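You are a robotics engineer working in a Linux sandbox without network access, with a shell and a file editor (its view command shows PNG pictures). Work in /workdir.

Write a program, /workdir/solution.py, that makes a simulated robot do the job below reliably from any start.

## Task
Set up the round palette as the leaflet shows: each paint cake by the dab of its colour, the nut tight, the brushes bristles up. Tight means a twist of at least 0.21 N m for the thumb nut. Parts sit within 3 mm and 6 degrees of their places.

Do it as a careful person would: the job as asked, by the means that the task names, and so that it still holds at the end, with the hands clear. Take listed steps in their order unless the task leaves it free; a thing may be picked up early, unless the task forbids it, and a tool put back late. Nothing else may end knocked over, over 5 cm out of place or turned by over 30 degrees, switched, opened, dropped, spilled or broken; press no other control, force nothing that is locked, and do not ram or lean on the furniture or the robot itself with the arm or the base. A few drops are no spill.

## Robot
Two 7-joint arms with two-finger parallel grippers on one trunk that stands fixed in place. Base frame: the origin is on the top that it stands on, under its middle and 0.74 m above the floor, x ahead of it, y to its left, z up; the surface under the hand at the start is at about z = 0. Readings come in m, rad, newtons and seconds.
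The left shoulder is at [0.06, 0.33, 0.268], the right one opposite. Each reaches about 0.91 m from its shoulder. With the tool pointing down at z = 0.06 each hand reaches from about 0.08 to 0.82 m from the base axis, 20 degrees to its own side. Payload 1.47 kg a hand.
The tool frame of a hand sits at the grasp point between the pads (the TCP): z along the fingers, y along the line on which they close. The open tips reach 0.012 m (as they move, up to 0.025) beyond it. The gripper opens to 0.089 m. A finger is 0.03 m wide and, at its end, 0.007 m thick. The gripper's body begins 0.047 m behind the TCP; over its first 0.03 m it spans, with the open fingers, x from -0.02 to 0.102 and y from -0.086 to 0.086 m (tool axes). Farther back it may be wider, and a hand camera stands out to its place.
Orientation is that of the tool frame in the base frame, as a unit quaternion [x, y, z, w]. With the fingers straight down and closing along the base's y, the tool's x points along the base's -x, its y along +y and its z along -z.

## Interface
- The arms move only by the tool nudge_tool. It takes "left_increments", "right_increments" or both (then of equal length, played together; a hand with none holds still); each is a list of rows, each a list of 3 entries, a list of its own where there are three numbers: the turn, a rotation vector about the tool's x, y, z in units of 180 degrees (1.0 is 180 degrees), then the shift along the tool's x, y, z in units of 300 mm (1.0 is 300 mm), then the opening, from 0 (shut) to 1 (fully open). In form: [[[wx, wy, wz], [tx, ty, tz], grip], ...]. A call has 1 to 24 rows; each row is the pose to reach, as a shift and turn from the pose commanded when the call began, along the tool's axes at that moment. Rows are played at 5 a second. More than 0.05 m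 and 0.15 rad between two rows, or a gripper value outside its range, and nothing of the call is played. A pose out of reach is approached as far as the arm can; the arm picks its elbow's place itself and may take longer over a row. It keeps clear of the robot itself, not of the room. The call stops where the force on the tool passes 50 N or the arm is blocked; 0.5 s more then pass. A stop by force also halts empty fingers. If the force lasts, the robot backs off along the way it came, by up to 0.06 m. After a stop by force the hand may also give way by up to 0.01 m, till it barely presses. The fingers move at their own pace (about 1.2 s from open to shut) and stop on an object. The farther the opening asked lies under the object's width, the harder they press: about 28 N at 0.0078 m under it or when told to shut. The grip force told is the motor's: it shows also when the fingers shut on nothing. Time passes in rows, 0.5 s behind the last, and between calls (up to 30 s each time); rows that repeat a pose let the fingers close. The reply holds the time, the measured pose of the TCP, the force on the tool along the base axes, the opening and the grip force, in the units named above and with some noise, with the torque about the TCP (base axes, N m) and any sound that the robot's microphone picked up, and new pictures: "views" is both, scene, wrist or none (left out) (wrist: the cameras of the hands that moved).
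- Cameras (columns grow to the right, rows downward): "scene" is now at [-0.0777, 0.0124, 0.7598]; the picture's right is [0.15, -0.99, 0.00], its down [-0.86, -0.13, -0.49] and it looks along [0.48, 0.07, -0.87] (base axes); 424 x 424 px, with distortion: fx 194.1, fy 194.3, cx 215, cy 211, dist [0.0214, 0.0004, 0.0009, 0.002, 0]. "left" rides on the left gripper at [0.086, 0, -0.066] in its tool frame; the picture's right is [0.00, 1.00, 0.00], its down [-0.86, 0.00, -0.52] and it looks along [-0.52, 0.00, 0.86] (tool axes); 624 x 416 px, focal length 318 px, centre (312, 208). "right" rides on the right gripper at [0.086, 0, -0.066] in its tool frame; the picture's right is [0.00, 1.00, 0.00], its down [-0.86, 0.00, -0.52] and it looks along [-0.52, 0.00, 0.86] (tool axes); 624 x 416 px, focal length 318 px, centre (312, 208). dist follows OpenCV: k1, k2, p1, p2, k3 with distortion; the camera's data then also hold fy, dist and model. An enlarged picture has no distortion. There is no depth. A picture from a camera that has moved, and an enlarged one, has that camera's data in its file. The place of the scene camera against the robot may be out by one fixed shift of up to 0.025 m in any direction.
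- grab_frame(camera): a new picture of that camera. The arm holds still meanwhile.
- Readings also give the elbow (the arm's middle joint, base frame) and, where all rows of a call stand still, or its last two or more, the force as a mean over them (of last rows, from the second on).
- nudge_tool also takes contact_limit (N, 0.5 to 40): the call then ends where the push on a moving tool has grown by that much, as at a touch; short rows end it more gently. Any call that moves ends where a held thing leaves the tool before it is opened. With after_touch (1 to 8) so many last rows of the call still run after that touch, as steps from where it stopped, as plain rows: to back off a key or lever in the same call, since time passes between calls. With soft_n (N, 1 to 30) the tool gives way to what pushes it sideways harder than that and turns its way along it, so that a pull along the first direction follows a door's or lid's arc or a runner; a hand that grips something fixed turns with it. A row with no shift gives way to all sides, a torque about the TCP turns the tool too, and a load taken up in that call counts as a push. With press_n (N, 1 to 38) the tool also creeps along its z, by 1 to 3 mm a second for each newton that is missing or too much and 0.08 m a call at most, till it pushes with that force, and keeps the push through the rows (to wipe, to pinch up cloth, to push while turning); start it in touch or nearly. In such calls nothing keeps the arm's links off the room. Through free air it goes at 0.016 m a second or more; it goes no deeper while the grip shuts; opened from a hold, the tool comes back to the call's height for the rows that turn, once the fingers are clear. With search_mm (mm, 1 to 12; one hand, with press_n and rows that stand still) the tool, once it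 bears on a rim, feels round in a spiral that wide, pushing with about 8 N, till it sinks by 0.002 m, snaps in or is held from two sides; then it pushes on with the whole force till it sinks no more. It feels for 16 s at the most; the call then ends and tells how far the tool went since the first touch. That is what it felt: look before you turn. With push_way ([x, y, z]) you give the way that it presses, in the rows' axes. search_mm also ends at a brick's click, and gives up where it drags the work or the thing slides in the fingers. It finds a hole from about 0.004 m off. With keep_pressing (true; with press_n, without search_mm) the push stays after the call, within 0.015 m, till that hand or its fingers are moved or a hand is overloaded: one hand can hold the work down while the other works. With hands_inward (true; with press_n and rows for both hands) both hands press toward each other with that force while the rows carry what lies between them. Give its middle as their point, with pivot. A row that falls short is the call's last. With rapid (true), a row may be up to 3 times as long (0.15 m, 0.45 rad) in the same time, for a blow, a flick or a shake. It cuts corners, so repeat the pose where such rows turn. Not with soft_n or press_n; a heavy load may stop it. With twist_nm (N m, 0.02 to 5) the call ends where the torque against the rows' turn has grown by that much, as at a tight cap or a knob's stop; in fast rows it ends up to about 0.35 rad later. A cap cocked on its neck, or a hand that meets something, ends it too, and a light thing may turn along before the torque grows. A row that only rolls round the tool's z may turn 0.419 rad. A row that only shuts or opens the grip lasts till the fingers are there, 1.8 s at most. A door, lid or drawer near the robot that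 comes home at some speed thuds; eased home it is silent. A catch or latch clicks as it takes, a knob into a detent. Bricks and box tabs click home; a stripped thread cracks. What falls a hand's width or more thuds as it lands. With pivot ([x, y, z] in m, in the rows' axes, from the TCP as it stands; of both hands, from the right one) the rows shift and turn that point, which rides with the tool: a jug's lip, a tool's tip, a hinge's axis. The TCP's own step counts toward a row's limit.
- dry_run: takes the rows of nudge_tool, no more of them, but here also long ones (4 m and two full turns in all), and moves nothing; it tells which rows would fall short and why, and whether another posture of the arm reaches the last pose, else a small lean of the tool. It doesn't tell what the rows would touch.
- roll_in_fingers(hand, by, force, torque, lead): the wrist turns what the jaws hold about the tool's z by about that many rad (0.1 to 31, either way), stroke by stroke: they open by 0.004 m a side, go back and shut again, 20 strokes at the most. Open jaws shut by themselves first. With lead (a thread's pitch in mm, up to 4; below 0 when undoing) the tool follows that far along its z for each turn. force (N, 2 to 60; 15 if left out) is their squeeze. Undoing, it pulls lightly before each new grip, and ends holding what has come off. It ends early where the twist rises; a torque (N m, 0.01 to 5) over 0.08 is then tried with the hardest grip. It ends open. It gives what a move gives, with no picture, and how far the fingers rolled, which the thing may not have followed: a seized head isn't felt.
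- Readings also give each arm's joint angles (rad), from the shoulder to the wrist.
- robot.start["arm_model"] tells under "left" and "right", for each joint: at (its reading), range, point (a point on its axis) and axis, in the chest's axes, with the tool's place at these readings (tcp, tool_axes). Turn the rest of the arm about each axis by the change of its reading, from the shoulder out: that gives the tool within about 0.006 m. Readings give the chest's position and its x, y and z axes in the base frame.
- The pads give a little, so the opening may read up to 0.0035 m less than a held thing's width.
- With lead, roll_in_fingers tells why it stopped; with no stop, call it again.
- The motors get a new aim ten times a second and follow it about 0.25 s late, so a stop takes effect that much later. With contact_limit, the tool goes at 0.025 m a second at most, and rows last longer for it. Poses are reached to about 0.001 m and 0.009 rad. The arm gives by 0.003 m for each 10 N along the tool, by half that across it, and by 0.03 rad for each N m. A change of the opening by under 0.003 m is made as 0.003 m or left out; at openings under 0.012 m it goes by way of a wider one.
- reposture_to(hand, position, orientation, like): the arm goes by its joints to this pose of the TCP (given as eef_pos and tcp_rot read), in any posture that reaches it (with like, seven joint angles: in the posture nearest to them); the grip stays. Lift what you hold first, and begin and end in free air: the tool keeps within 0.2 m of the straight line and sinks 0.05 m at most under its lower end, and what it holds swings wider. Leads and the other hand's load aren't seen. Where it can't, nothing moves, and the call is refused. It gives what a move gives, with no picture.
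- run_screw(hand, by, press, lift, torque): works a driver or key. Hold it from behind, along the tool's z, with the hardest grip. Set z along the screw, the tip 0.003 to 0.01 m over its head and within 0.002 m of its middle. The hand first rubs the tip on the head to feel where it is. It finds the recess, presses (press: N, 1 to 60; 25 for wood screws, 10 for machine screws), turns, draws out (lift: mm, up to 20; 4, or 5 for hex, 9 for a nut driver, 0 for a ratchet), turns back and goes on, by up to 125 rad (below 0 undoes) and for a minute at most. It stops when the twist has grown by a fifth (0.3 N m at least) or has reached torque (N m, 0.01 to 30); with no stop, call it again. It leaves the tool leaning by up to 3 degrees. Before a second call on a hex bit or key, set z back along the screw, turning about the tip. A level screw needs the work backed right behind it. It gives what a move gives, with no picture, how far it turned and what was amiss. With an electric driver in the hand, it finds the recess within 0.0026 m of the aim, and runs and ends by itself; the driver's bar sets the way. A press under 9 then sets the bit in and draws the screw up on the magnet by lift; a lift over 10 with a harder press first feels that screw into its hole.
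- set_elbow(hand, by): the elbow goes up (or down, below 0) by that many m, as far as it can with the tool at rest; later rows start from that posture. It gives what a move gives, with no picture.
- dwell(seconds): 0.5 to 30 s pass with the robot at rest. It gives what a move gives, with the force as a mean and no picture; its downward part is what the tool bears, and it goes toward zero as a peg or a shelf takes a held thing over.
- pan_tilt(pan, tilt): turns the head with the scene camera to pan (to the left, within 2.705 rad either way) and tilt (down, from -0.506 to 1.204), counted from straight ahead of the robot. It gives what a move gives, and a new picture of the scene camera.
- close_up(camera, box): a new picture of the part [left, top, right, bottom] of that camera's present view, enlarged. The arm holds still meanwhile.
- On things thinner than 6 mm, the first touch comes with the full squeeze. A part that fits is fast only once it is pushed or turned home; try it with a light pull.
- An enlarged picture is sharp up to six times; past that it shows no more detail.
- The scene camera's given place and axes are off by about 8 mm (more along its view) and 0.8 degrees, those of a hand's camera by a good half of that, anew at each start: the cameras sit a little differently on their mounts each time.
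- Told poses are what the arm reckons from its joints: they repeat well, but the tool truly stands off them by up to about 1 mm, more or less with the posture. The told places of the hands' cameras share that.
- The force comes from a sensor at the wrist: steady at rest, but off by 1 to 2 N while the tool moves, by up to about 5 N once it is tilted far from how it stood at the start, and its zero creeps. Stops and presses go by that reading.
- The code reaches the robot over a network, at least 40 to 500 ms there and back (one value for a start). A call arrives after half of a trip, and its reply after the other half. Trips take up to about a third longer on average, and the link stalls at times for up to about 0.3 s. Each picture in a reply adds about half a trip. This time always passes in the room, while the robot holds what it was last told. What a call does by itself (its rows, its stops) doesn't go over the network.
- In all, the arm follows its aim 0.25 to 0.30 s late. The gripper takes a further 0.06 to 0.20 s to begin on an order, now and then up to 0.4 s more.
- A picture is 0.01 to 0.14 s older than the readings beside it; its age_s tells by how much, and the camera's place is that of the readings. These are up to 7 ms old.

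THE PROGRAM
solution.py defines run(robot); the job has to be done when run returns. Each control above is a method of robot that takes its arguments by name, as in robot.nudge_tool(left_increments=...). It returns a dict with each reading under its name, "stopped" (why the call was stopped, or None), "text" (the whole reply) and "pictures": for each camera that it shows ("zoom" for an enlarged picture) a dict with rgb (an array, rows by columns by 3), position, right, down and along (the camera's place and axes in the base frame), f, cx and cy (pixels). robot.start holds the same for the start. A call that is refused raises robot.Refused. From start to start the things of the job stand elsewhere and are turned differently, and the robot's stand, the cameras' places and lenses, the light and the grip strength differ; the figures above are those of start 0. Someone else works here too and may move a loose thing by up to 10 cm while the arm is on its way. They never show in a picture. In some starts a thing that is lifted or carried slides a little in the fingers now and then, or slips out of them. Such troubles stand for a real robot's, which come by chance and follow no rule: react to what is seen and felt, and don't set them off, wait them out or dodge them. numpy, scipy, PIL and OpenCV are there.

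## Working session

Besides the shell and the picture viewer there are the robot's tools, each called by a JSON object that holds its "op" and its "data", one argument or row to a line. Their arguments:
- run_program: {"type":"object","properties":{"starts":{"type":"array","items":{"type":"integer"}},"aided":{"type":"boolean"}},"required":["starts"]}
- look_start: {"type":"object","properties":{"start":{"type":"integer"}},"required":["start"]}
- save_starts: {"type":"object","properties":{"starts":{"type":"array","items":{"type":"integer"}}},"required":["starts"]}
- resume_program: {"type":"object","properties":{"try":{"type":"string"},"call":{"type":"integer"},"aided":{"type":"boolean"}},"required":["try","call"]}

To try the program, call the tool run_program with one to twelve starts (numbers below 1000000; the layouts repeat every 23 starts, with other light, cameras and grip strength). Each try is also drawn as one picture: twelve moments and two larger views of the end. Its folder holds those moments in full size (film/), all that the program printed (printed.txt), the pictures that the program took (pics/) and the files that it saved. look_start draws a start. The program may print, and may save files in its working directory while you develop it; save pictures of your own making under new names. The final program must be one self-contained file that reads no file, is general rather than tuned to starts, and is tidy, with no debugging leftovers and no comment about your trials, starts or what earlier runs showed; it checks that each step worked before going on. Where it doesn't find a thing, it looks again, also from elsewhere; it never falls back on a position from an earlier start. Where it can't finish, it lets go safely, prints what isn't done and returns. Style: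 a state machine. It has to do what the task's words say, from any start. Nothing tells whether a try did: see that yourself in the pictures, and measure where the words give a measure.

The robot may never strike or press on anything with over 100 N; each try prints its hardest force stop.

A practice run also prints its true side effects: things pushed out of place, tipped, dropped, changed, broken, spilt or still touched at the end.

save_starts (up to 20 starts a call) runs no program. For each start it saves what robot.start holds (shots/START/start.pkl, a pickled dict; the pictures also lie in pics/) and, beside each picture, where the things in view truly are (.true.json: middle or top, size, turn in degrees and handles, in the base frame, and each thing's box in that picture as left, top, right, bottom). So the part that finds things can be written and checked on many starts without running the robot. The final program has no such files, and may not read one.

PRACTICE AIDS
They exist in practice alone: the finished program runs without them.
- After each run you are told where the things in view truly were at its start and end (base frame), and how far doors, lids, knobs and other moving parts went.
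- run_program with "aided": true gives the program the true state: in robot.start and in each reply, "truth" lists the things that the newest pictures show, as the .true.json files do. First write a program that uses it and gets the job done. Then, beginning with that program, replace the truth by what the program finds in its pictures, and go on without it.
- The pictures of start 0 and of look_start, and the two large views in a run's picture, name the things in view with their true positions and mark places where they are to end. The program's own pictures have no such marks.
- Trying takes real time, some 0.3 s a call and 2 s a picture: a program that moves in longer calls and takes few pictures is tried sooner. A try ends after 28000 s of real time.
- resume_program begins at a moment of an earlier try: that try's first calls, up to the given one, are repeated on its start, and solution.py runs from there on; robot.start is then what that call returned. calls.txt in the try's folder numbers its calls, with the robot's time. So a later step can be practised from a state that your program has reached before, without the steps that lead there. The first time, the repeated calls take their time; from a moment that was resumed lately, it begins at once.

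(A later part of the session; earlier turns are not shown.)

View /workdir/pics/m.png

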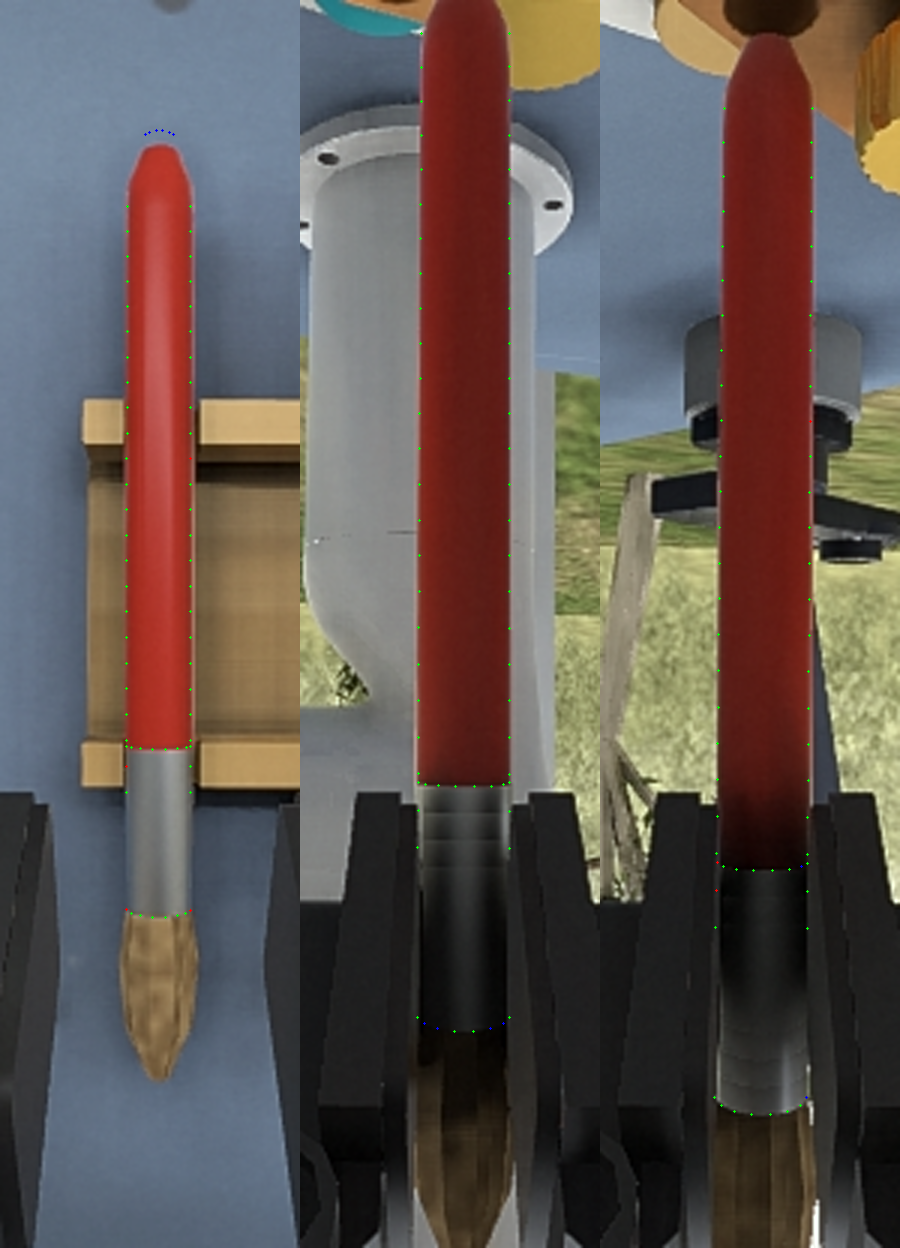

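```bash
cd /workdir; ls; ls src dev; wc -l src/*.py; cat src/p1_base.py src/p2_arm.py
```

```text
dev
pics
runs
shots
solution.py
src
start0
dev:
__pycache__
bias.py
build.sh
collect.py
corr0.npy
exp.py
fake.py
geo.py
hook.py
ins.py
ld.py
lg.py
mont.py
opt.txt
plan.py
probe.py
sub.py
v013.py
xl.py

src:
p1_base.py
p2_arm.py
p3_room.py
p4_view.py
p5_fit.py
p6_find.py
p7_eyes.py
p8_grip.py
p9_job.py
  319 src/p1_base.py
  244 src/p2_arm.py
  230 src/p3_room.py
  137 src/p4_view.py
  209 src/p5_fit.py
  194 src/p6_find.py
  166 src/p7_eyes.py
   62 src/p8_grip.py
  324 src/p9_job.py
 1885 total
"""Sets up the round palette as its leaflet shows.

The hand cameras survey the table and are calibrated on the dish. A state machine then takes
the parts in the leaflet's order: it locates a part, grips it, measures how it sits in the
fingers and where the dish stands, inserts it by feel and checks by eye that it is seated.
Lengths are in m, angles in rad; poses are 4 x 4 matrices in the base frame.
"""
from copy import copy
from dataclasses import dataclass
from enum import Enum, auto

import cv2
import numpy as np
from scipy import ndimage, stats
from scipy.optimize import least_squares, linear_sum_assignment
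from scipy.sparse.csgraph import dijkstra
from scipy.spatial.transform import Rotation

# ---------------------------------------------------------------------------------------------
# The kit
# ---------------------------------------------------------------------------------------------


@dataclass(frozen=True)
class Grip:
    """A way to hold an upright part: the fingers close along its y."""
    pitch: float        # of the fingers from straight down; above 0 the camera is on top
    depth: float        # how far the fingers' leading corner passes the part's axis
    level: float        # of the fingers' lowest corner, over the part's underside
    cost: float


@dataclass(frozen=True)
class Kind:
    """Shape of a part. Its frame sits at its middle, with z pointing up once it is in place."""
    name: str
    radius: float       # half the side, if it is square
    height: float
    drop: float         # from this far over its seat it slides home when it is let go
    grips: tuple
    rounding: float = 0.0       # radius of its rims
    boss: float = 0.0           # height of a narrower stub under it
    square: bool = False
    reversible: bool = True


CAKE = Kind("paint cake", 0.0189, 0.019, 0.003, (
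    Grip(0, 0.015, 0.008, 0), Grip(0.3, 0.021, 0.008, 0.6), Grip(-0.3, 0.021, 0.008, 1),
    Grip(0.6, 0.021, 0.008, 1.4), Grip(-0.6, 0.018, 0.008, 2), Grip(0.9, 0.016, 0.008, 2.5)),
    rounding=0.002)
PLATE = Kind("brush plate", 0.0275, 0.014, 0.006, (
    Grip(0.54, 0.012, 0.002, 0), Grip(0.72, 0.014, 0.002, 0.5), Grip(0.3, 0.018, 0.002, 0.5),
    Grip(0, 0.015, 0.002, 0.8), Grip(-0.5, 0.010, 0.002, 2)), square=True)
SLEEVE = Kind("spacer sleeve", 0.011, 0.050, 0.01, (
    Grip(0, 0.015, 0.026, 0), Grip(0.35, 0.019, 0.022, 0.6), Grip(-0.3, 0.019, 0.022, 1),
    Grip(0.8, 0.009, 0.012, 2), Grip(-0.8, 0.009, 0.012, 2.5), Grip(1.1, 0.009, 0.016, 2.5)))
NUT = Kind("thumb nut", 0.0137, 0.018, 0.0015, (
    Grip(0, 0.015, 0.007, 0), Grip(0.4, 0.021, 0.004, 1), Grip(-0.4, 0.018, 0.004, 1.5),
    Grip(0.8, 0.011, 0.002, 3), Grip(-0.8, 0.011, 0.002, 3.5)), boss=0.005, reversible=False)
BRUSH = Kind("brush", 0.0056, 0.162, 0.009, (
    Grip(-0.75, 0.007, 0.105, 0), Grip(-1.0, 0.007, 0.106, 0.7), Grip(-1.2, 0.006, 0.109, 2),
    Grip(-1.0, 0.0045, 0.094, 1.5), Grip(-1.2, 0.0045, 0.094, 2.5), Grip(1.35, 0.0045, 0.095, 4),
    Grip(1.4, 0.007, 0.117, 6)), reversible=False)
KINDS = (BRUSH, PLATE, SLEEVE, NUT, CAKE)

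DISH_RADIUS, DISH_FLOOR = 0.136, 0.012
WELL_RING, WELL_RADIUS, WELL_RIM = 0.095, 0.023, 0.019
DAB_RING, DAB_LEVEL, DAB_HALF_AXES = 0.1255, 0.0127, (0.0073, 0.0116)
POST_HALF, POST_SHOULDER, POST_TOP = 0.005, 0.090, 0.100
CRUISE = POST_TOP + 0.015       # things are carried with their underside at this height
THREAD_START, THREAD_PITCH_MM = 0.0975, 1.25
TIGHT_NM, TIGHTENING_NM = 0.21, 0.30
PLATE_HOLES = 0.0187 * np.array([(1, 1, 0), (1, -1, 0), (-1, 1, 0), (-1, -1, 0)])
PLATE_HOLE_RADIUS, PLATE_SQUARE_HALF = 0.0066, 0.0055
SLEEVE_BORE = 0.0072
BRUSH_TAPER, BRUSH_HANDLE, BRUSH_FERRULE = 0.012, 0.107, 0.135    # from the handle's end
BRUSH_END_RADIUS = 0.003
BRUSH_ON_REST, REST_SPAN, REST_HALF_WIDTH, REST_TOP = 0.018, (0.045, 0.113), 0.02, 0.02
LEAFLET_WIDTH, LEAFLET_HEIGHT, LEAFLET_LEAN, LEAFLET_DEPTH = 0.42, 0.27, np.radians(30), 0.2
CLUTTER_HEIGHT = 0.035

# The cakes in the order of the leaflet's steps 2 to 4.
CAKE_ORDER = ("pink", "red", "orange", "yellow", "green", "teal", "blue", "purple",
              "black", "grey", "brown", "beige")
# The dabs, anticlockwise from the dish's x axis, along which the post's sides run.
DAB_ORDER = ("yellow", "black", "grey", "brown", "beige", "green", "teal", "blue", "purple",
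             "pink", "red", "orange")
COLOURS = {"pink": (222, 116, 164), "red": (186, 57, 55), "orange": (222, 115, 51),
           "yellow": (234, 205, 46), "green": (71, 151, 69), "teal": (51, 155, 164),
           "blue": (58, 84, 175), "purple": (108, 70, 161), "black": (60, 60, 61),
           "grey": (138, 144, 149), "brown": (108, 73, 56), "beige": (192, 162, 104),
           "white": (230, 231, 224), "wood": (205, 140, 80), "brass": (180, 150, 70),
           "glint": (255, 255, 200), "lacquer": (170, 55, 45), "bore": (40, 44, 52),
           "mat": (112, 130, 152)}

# ---------------------------------------------------------------------------------------------
# Geometry
# ---------------------------------------------------------------------------------------------

UP = np.array([0.0, 0.0, 1.0])


class Setback(Exception):
    """A step could not be carried out; the state machine tries it afresh."""


class NoWay(Setback):
    """A move could not be planned or was refused; nothing has moved."""


def frame(position=(0, 0, 0), turn=(0, 0, 0)):
    """Pose(s) from position(s) and rotation vector(s)."""
    position, turn = np.broadcast_arrays(np.asarray(position, float), np.asarray(turn, float))
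    pose = np.tile(np.eye(4), position.shape[:-1] + (1, 1))
    matrices = Rotation.from_rotvec(turn.reshape(-1, 3).copy()).as_matrix()
    pose[..., :3, :3] = matrices.reshape(position.shape + (3,))
    pose[..., :3, 3] = position
    return pose


OVERTURNED = frame(turn=(np.pi, 0, 0))


def yawed(angles):
    return frame(turn=np.multiply.outer(angles, UP))


def moved(pose, shift):
    """The pose(s) shifted along the base axes."""
    return frame(shift) @ pose


def inverse(pose):
    return np.linalg.inv(pose)


def apply(pose, points):
    """Points (n, 3) carried by pose(s) (..., 4, 4)."""
    return points @ np.swapaxes(pose[..., :3, :3], -1, -2) + pose[..., None, :3, 3]


def turn_of(pose):
    return Rotation.from_matrix(pose[..., :3, :3]).as_rotvec()


def norm(vectors):
    return np.sqrt(np.einsum("...i,...i", vectors, vectors))


def unit(vectors):
    return vectors / np.maximum(norm(vectors), 1e-12)[..., None]


def round_trip(count):
    return np.arange(count) * 2 * np.pi / count


def heading(angles):
    return np.stack([np.cos(angles), np.sin(angles), np.zeros_like(angles)], -1)


SPOKES = heading(round_trip(len(DAB_ORDER)))      # toward the wells and dabs, in the dish's frame


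def bearing_of(pose):
    """The direction in which the pose's z points, seen from above."""
    return np.arctan2(pose[1, 2], pose[0, 2])


def between(start, end, shares):
    """Poses on the straight way from start to end."""
    shares = np.asarray(shares, float)[:, None]
    step = inverse(start) @ end
    return start @ frame(shares * step[:3, 3], shares * turn_of(step))


def aligned(pose, axis):
    """The pose turned about its origin, the shortest way, until its z lies along axis."""
    cross = np.cross(pose[:3, 2], axis)
    angle = np.arctan2(norm(cross), pose[:3, 2] @ axis)
    about = unit(cross) if norm(cross) > 1e-9 else pose[:3, 0]
    result = frame(turn=about * angle) @ pose
    result[:3, 3] = pose[:3, 3]
    return result


def levelled(pose, level):
    """The pose set upright at that height."""
    return moved(aligned(pose, UP), (level - pose[2, 3]) * UP)


def lean(pose):
    """Angle between the pose's z and the vertical."""
    return np.arccos(np.clip(pose[..., 2, 2], -1, 1))


@dataclass(eq=False)
class Solid:
    """A cylinder about its pose's z, or a box where two half widths are given."""
    pose: np.ndarray
    half_width: object
    half_height: float

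    def distance(self, points):
        local = np.abs((points - self.pose[:3, 3]) @ self.pose[:3, :3])
        if np.ndim(self.half_width):
            excess = local - [*self.half_width, self.half_height]
        else:
            excess = np.stack([norm(local[..., :2]) - self.half_width,
                               local[..., 2] - self.half_height], -1)
        return norm(np.maximum(excess, 0)) + np.minimum(excess.max(-1), 0)

    @property
    def reach(self):
        return np.hypot(np.linalg.norm(self.half_width), self.half_height)


def solid_of(kind, pose):
    return Solid(pose, (kind.radius,) * 2 if kind.square else kind.radius, kind.height / 2)


def nearest(solids, points, within=0.15):
    """Distance from each point to the nearest solid; solids farther off are skipped."""
    flat = points.reshape(-1, 3)
    result = np.full(len(flat), within)
    for solid in solids:
        near = norm(flat - solid.pose[:3, 3]) < solid.reach + within
        if near.any():
            result[near] = np.minimum(result[near], solid.distance(flat[near]))
    return result.reshape(points.shape[:-1])


@dataclass(eq=False)
class Part:
    """One part of the kit, and what is known of it."""
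    kind: Kind
    colour: str
    pose: np.ndarray = None     # where it was seen last
    merit: float = 0.0          # how sure that sighting was
    rest: Solid = None          # the rest that a brush lies on
    seat: np.ndarray = None     # its place in the dish's frame, once it is in
    attempts: int = 0

    def __str__(self):
        return f"{self.colour} {self.kind.name}" if self.kind is CAKE else self.kind.name


@dataclass(eq=False)
class Slot:
    """Where a part belongs."""
    kind: Kind
    colour: str
    pose: np.ndarray            # in the dish's frame
    mouth: float                # how far over its seat the part first meets the well, post or hole
    screwed: bool = False       # whether the part of the step before is screwed down to it
    part: Part = None           # what fills it

    def __str__(self):
        return str(Part(self.kind, self.colour))

    @property
    def rise(self):
        """How far over its seat the part arrives: clear of the post."""
        return max(self.mouth + 0.03, CRUISE - self.pose[2, 3] + self.kind.height / 2)


def leaflet_slots():
    """The places of all parts, in the order of the leaflet's steps."""
    def slot(kind, colour, foot, mouth, spot=(0, 0, 0), screwed=False):
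        return Slot(kind, colour, frame(spot + (foot + kind.height / 2) * UP), mouth - foot, screwed)

    wells = dict(zip(DAB_ORDER, SPOKES * WELL_RING))
    lower_plate = DISH_FLOOR + PLATE.height
    return [*[slot(CAKE, colour, DISH_FLOOR, WELL_RIM, wells[colour]) for colour in CAKE_ORDER],
            slot(PLATE, "wood", DISH_FLOOR, POST_TOP),
            slot(SLEEVE, "bore", lower_plate, POST_TOP),
            slot(PLATE, "wood", lower_plate + SLEEVE.height, POST_TOP),
            slot(NUT, "brass", THREAD_START, POST_TOP),
            slot(NUT, "brass", POST_SHOULDER, POST_TOP, screwed=True),
            *[slot(BRUSH, "lacquer", DISH_FLOOR, POST_SHOULDER, hole) for hole in PLATE_HOLES]]


def matched(kind, pose, like):
    """Of the poses in which a part looks as it does at pose, the one that is nearest to like."""
    if kind.reversible and pose[:3, 2] @ like[:3, 2] < 0:
        pose = pose @ OVERTURNED
    turn = inverse(pose) @ like
    spin = np.arctan2(turn[1, 0] - turn[0, 1], turn[0, 0] + turn[1, 1])
    return pose @ yawed(np.round(spin / (np.pi / 2)) * np.pi / 2 if kind.square else spin)


def balls_of(kind, pose):
    """Balls (x, y, z, radius) that fill a part."""
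    size = min(kind.radius, kind.height / 2, 0.007)
    spread, top = kind.radius - size, kind.height / 2 - size
    ring = heading(round_trip(8)) * spread
    if kind.square:
        ring[1::2] *= np.sqrt(2)
    ring = np.vstack([ring, np.zeros(3)]) if spread > 0 else np.zeros((1, 3))
    levels = np.linspace(-top, top, int(np.ceil(top / size)) + 1)
    centres = apply(pose, np.concatenate([ring + level * UP for level in levels]))
    return np.c_[centres, np.full(len(centres), size)]


def ball_gap(first, second):
    """Least gap between two sets of balls (..., n, 4) and (..., m, 4)."""
    centres, others = first[..., :3], second[..., :3]
    squares = (norm(centres)[..., :, None] ** 2 + norm(others)[..., None, :] ** 2
               - 2 * centres @ np.swapaxes(others, -1, -2))
    gaps = np.sqrt(np.maximum(squares, 0)) - first[..., :, None, 3] - second[..., None, :, 3]
    return gaps.min((-1, -2))


def carried(pose, balls):
    """Balls (n, 4) carried by pose(s)."""
    centres = apply(pose, balls[:, :3])
    return np.concatenate([centres, np.broadcast_to(balls[:, 3:], centres.shape[:-1] + (1,))], -1)


# ---------------------------------------------------------------------------------------------
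# The robot
# ---------------------------------------------------------------------------------------------

FULL_OPENING = 0.0888
FINGER_HALF_WIDTH = 0.015
FINGERS_DOWN = OVERTURNED
CAMERA_MOUNT = frame((0.0863, 0, -0.0664), (0, -0.5435, 0)) @ yawed(np.pi / 2)
GRIPPER_BODY = np.array([(0, y, -0.068, 0.023) for y in (-0.03, -0.01, 0.01, 0.03)]
                        + [(0, y, -0.1, 0.032) for y in (-0.02, 0.02)]
                        + [(0, 0, -0.135, 0.046), (0, 0, -0.17, 0.048), (0, 0, -0.21, 0.042), (0, 0, -0.25, 0.042)]
                        + [(-0.046, 0, -0.092, 0.02), (-0.046, 0, -0.115, 0.02)]
                        + [(0.094, 0, -0.08, 0.021), (0.072, 0, -0.103, 0.009), (0.055, 0, -0.115, 0.009)])
MAST = np.array([(0, 0, 0.02, 0.03), (0, 0, 0.06, 0.025), (0, 0, 0.1, 0.022), (-0.04, 0, 0.12, 0.025)]
                + [(-0.14 * (z - 0.12), 0, z, 0.022) for z in np.arange(0.14, 0.72, 0.03)]
                + [(-0.08, 0, 0.76, 0.08)])


def fingertip(opening):
    """How far the tips reach beyond the TCP; the fingers swing on parallel links."""
    return np.sqrt(0.055 ** 2 - (opening / 2 - 0.0089) ** 2) - 0.030


def finger_balls(opening):
    """The fingers and their links, as balls in the tool frame."""
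    tip, half = fingertip(opening), opening / 2
    joint = np.array([0, half + 0.010, tip - 0.045, 0.013])
    knuckle = np.array([0, 0.045 + 0.355 * opening, -0.04 - 0.4 * opening, 0.012])
    one = np.array([(x, half + 0.0035, tip - z, 0.0035)
                    for x in np.linspace(-0.0125, 0.0125, 5) for z in (0.003, 0.011)]
                   + [(x, half + 0.007, tip - z, 0.0075) for x in (-0.008, 0.008) for z in (0.022, 0.034)]
                   + [joint, (joint + knuckle) / 2, knuckle])
    return np.vstack([one, one * [1, -1, 1, 1]])


def hand_balls(opening):
    return np.vstack([finger_balls(opening), GRIPPER_BODY])


class Link:
    """The line to the robot; it keeps the newest readings."""

    def __init__(self, robot):
        self.robot = robot
        self.readings = dict(robot.start)

    def call(self, control, **arguments):
        try:
            reply = getattr(self.robot, control)(**arguments)
        except self.robot.Refused as refusal:
            raise NoWay(f"{control} was refused: {refusal}") from refusal
        self.readings.update(reply)
        return reply


class Arm:
    """Kinematics and moves of one arm, and what its hand holds."""

    def __init__(self, link, side):
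        self.link, self.side = link, side
        model = link.readings["arm_model"][side]
        chest = np.array(link.readings["chest position"])
        self.zero = np.array(model["at"])
        self.low, self.high = np.array(model["range"]).T
        self.points = np.array(model["point"]) + chest
        self.axes = unit(np.array(model["axis"]))
        self.flange = frame(np.array(model["tcp"]) + chest,
                            Rotation.from_matrix(np.array(model["tool_axes"]).T).as_rotvec())
        self.shoulder = self.points[1]
        self.outward = np.sign(self.shoulder[1])
        self.column = np.array([(*self.shoulder[:2], z, radius) for z, radius in
                                ((-0.01, 0.066), (0.04, 0.052), (0.09, 0.05), (0.14, 0.05), (0.19, 0.055))])
        self.aim = self.pose                # the pose last commanded
        self.grip = self.opening            # the opening last commanded
        self.camera_error = np.eye(4)       # shift and turn of the camera on its mount
        self.mat_tint = None                # the mat's tint as that camera sees it
        self.load = None                    # the part in the fingers
        self.hold = None                    # its pose in the tool frame
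        self.at_rest = self.keep_out()      # where the arm stands while the other one works

    def reading(self, name):
        return self.link.readings[f"{self.side}_{name}"]

    @property
    def pose(self):
        return frame(self.reading("eef_pos"), Rotation.from_quat(self.reading("tcp_rot")).as_rotvec())

    @property
    def joints(self):
        return np.array(self.reading("joint angles"))

    @property
    def opening(self):
        return self.reading("width")

    def forward(self, postures):
        """Tool poses, and points on and directions of the joint axes, for postures (n, 7)."""
        turns = frame(turn=(postures - self.zero)[..., None] * self.axes)
        turns[..., :3, 3] = self.points - np.einsum("njab,jb->nja", turns[..., :3, :3], self.points)
        chain = turns.copy()
        for joint in range(1, 7):
            chain[:, joint] = chain[:, joint - 1] @ turns[:, joint]
        axes = np.einsum("njab,jb->nja", chain[..., :3, :3], self.axes)
        points = np.einsum("njab,jb->nja", chain[..., :3, :3], self.points) + chain[..., :3, 3]
        return chain[:, -1] @ self.flange, points, axes

    def solve(self, poses, seeds, steps=12):
        """Postures near the seeds that reach the poses, and which of them do."""
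        postures = np.array(seeds, float)
        for _ in range(steps):
            tools, points, axes = self.forward(postures)
            error = np.c_[poses[:, :3, 3] - tools[:, :3, 3],
                          0.3 * turn_of(poses[:, :3, :3] @ np.swapaxes(tools[:, :3, :3], 1, 2))]
            columns = np.concatenate([np.cross(axes, tools[:, None, :3, 3] - points), 0.3 * axes], -1)
            free = np.ones_like(postures)
            for _ in range(2):
                usable = columns * free[..., None]
                gram = np.swapaxes(usable, 1, 2) @ usable + 2e-4 * np.eye(6)
                change = (usable @ np.linalg.solve(gram, error[..., None]))[..., 0]
                free *= ~(((postures <= self.low + 0.06) & (change < 0))
                          | ((postures >= self.high - 0.06) & (change > 0)))
            change /= np.maximum(np.abs(change).max(1, keepdims=True) / 0.5, 1)
            postures = np.clip(postures + change, self.low + 0.06, self.high - 0.06)
        return postures, norm(error) < 0.002

    def postures_for(self, poses):
        """Elbow-up postures for the poses: (indices of the poses, postures)."""
        swings = np.array([(0, 0), (0.9, 0), (-0.9, 0), (0, 1.6), (0, -1.6), (0, 2.8), (0, -2.8)])
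        index = np.repeat(np.arange(len(poses)), len(swings))
        elbow, wrist = np.tile(swings, (len(poses), 1)).T
        toward = poses[index, :3, 3] - 0.2 * poses[index, :3, 2] - self.shoulder
        bearing = np.arctan2(toward[:, 1], toward[:, 0]) * self.axes[0, 2]
        seeds = np.tile([0, -0.1, 0, 2.1, 0, 1.0, 0], (len(index), 1))
        seeds[:, 0], seeds[:, 2], seeds[:, 4] = bearing - 0.8 * elbow, elbow, wrist
        tools, _, axes = self.forward(seeds)
        across, wanted = tools[:, :3, 0], poses[index, :3, 0]
        seeds[:, 6] = np.arctan2(np.sum(np.cross(across, wanted) * axes[:, 6], 1), np.sum(across * wanted, 1))
        postures, reached = self.solve(poses[index], np.clip(seeds, self.low + 0.1, self.high - 0.1), 25)
        return index[reached], postures[reached]

    def strain(self, postures):
        """How awkward the postures are: twisted, stretched or near a joint's stop."""
        room = np.minimum(postures - self.low, self.high - postures)
        return (0.5 * postures[:, 2] ** 2 + 0.12 * postures[:, 4] ** 2
                + 6 * (np.maximum(0.35 - room, 0) ** 2).sum(1)
                + 3 * np.maximum(0.7 - postures[:, 3], 0))

    def shape(self, postures):
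        """Tool poses, and the upper arm and the forearm as balls."""
        tools, points, axes = self.forward(postures)
        shoulder, bend, elbow, wrist = (points[:, joint] for joint in (1, 2, 3, 4))
        along = axes[:, 4] * np.sum((wrist - elbow) * axes[:, 4], 1, keepdims=True)

        def balls(*entries):
            return np.stack([np.c_[centre, np.full(len(centre), radius)] for centre, radius in entries], 1)

        upper = balls(*[(shoulder + share * (bend - shoulder) + side * axes[:, 1], 0.05)
                        for share in (0, 0.25) for side in (-0.045, 0.045)],
                      *[(shoulder + share * (bend - shoulder), 0.055) for share in (0.5, 0.75)],
                      *[(elbow + side * axes[:, 3], 0.05) for side in (-0.045, 0.045)])
        lower = balls(*[(wrist - share * along, 0.05) for share in (0.8, 0.6, 0.4, 0.2)],
                      *[(wrist + side * axes[:, 5], 0.042) for side in (-0.025, 0.025)])
        return tools, upper, lower

    def balls(self):
        """The whole arm as it stands."""
        _, upper, lower = self.shape(self.joints[None])
        return np.vstack([self.column, upper[0], lower[0], carried(self.pose, hand_balls(self.opening))])

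    def keep_out(self):
        """The room that the robot keeps free round this arm; more round the links that move."""
        balls = np.vstack([self.balls(), carried(self.pose, self.burden())])
        balls[len(self.column):, 3] += 0.015
        return balls

    def burden(self):
        """The hand and what it holds, as balls in the tool frame."""
        balls = hand_balls(self.opening)
        return np.vstack([balls, balls_of(self.load.kind, self.hold)]) if self.load else balls

    def lowest(self):
        """Height of the lowest point of the hand and of what it holds."""
        balls = carried(self.pose, self.burden())
        return (balls[:, 2] - balls[:, 3]).min()

    def is_gripping(self):
        """Whether something keeps the fingers from the opening that they were told."""
        return self.opening > self.grip + 0.0025

    def _play(self, poses, **options):
        steps = inverse(self.aim) @ poses
        grip = float(np.clip(self.grip / FULL_OPENING, 0, 1))
        rows = [[(turn_of(step) / np.pi).tolist(), (step[:3, 3] / 0.3).tolist(), grip] for step in steps]
        reply = self.link.call("nudge_tool", **{f"{self.side}_increments": rows}, **options)
        return reply["stopped"] or next((f"{key}: {reply[key]}" for key in reply if "out of reach" in key), None)

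    def _resync(self):
        if norm(self.pose[:3, 3] - self.aim[:3, 3]) > 0.003 or norm(turn_of(inverse(self.aim) @ self.pose)) > 0.03:
            self.aim = self.pose

    def glide(self, goal, stride=0.035, **options):
        """Moves the tool straight to goal. Returns why it was stopped, if it was."""
        start = self.aim
        way = goal[:3, 3] - start[:3, 3]
        count = int(np.ceil(max(norm(way) / stride, norm(turn_of(inverse(start) @ goal)) / 0.12, 1)))
        poses = between(start, goal, np.arange(1, count + 1) / count)
        stopped = None
        for first in range(0, count, 24):
            stopped = self._play(poses[first:first + 24], **options)
            self.aim = poses[first:first + 24][-1]
            if stopped:
                share = (self.pose[:3, 3] - start[:3, 3]) @ way / max(way @ way, 1e-9)
                self.aim = between(start, goal, [share])[0]
                break
        self._resync()
        return stopped

    def rise(self, height, **options):
        return self.glide(moved(self.aim, height * UP), **options)

    def set_opening(self, opening):
        self.grip = opening
        self._play(self.aim[None])

    def press_down(self, force, **options):
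        self._play(np.stack([self.aim] * 2), press_n=force, push_way=(-self.aim[2, :3]).tolist(), **options)
        self.aim = self.pose

    def swing(self, goal, posture):
        """Goes by the joints to goal, in that posture. Returns why it was stopped, if it was."""
        reply = self.link.call("reposture_to", hand=self.side, position=goal[:3, 3].tolist(),
                               orientation=Rotation.from_matrix(goal[:3, :3]).as_quat().tolist(),
                               like=posture.tolist())
        self.aim = goal
        self._resync()
        return reply["stopped"]

    def roll(self, angle, **options):
        """Screws on what is between the jaws. Returns the reply."""
        reply = self.link.call("roll_in_fingers", hand=self.side, by=angle, **options)
        self.aim, self.grip = self.pose, self.opening
        return reply
```

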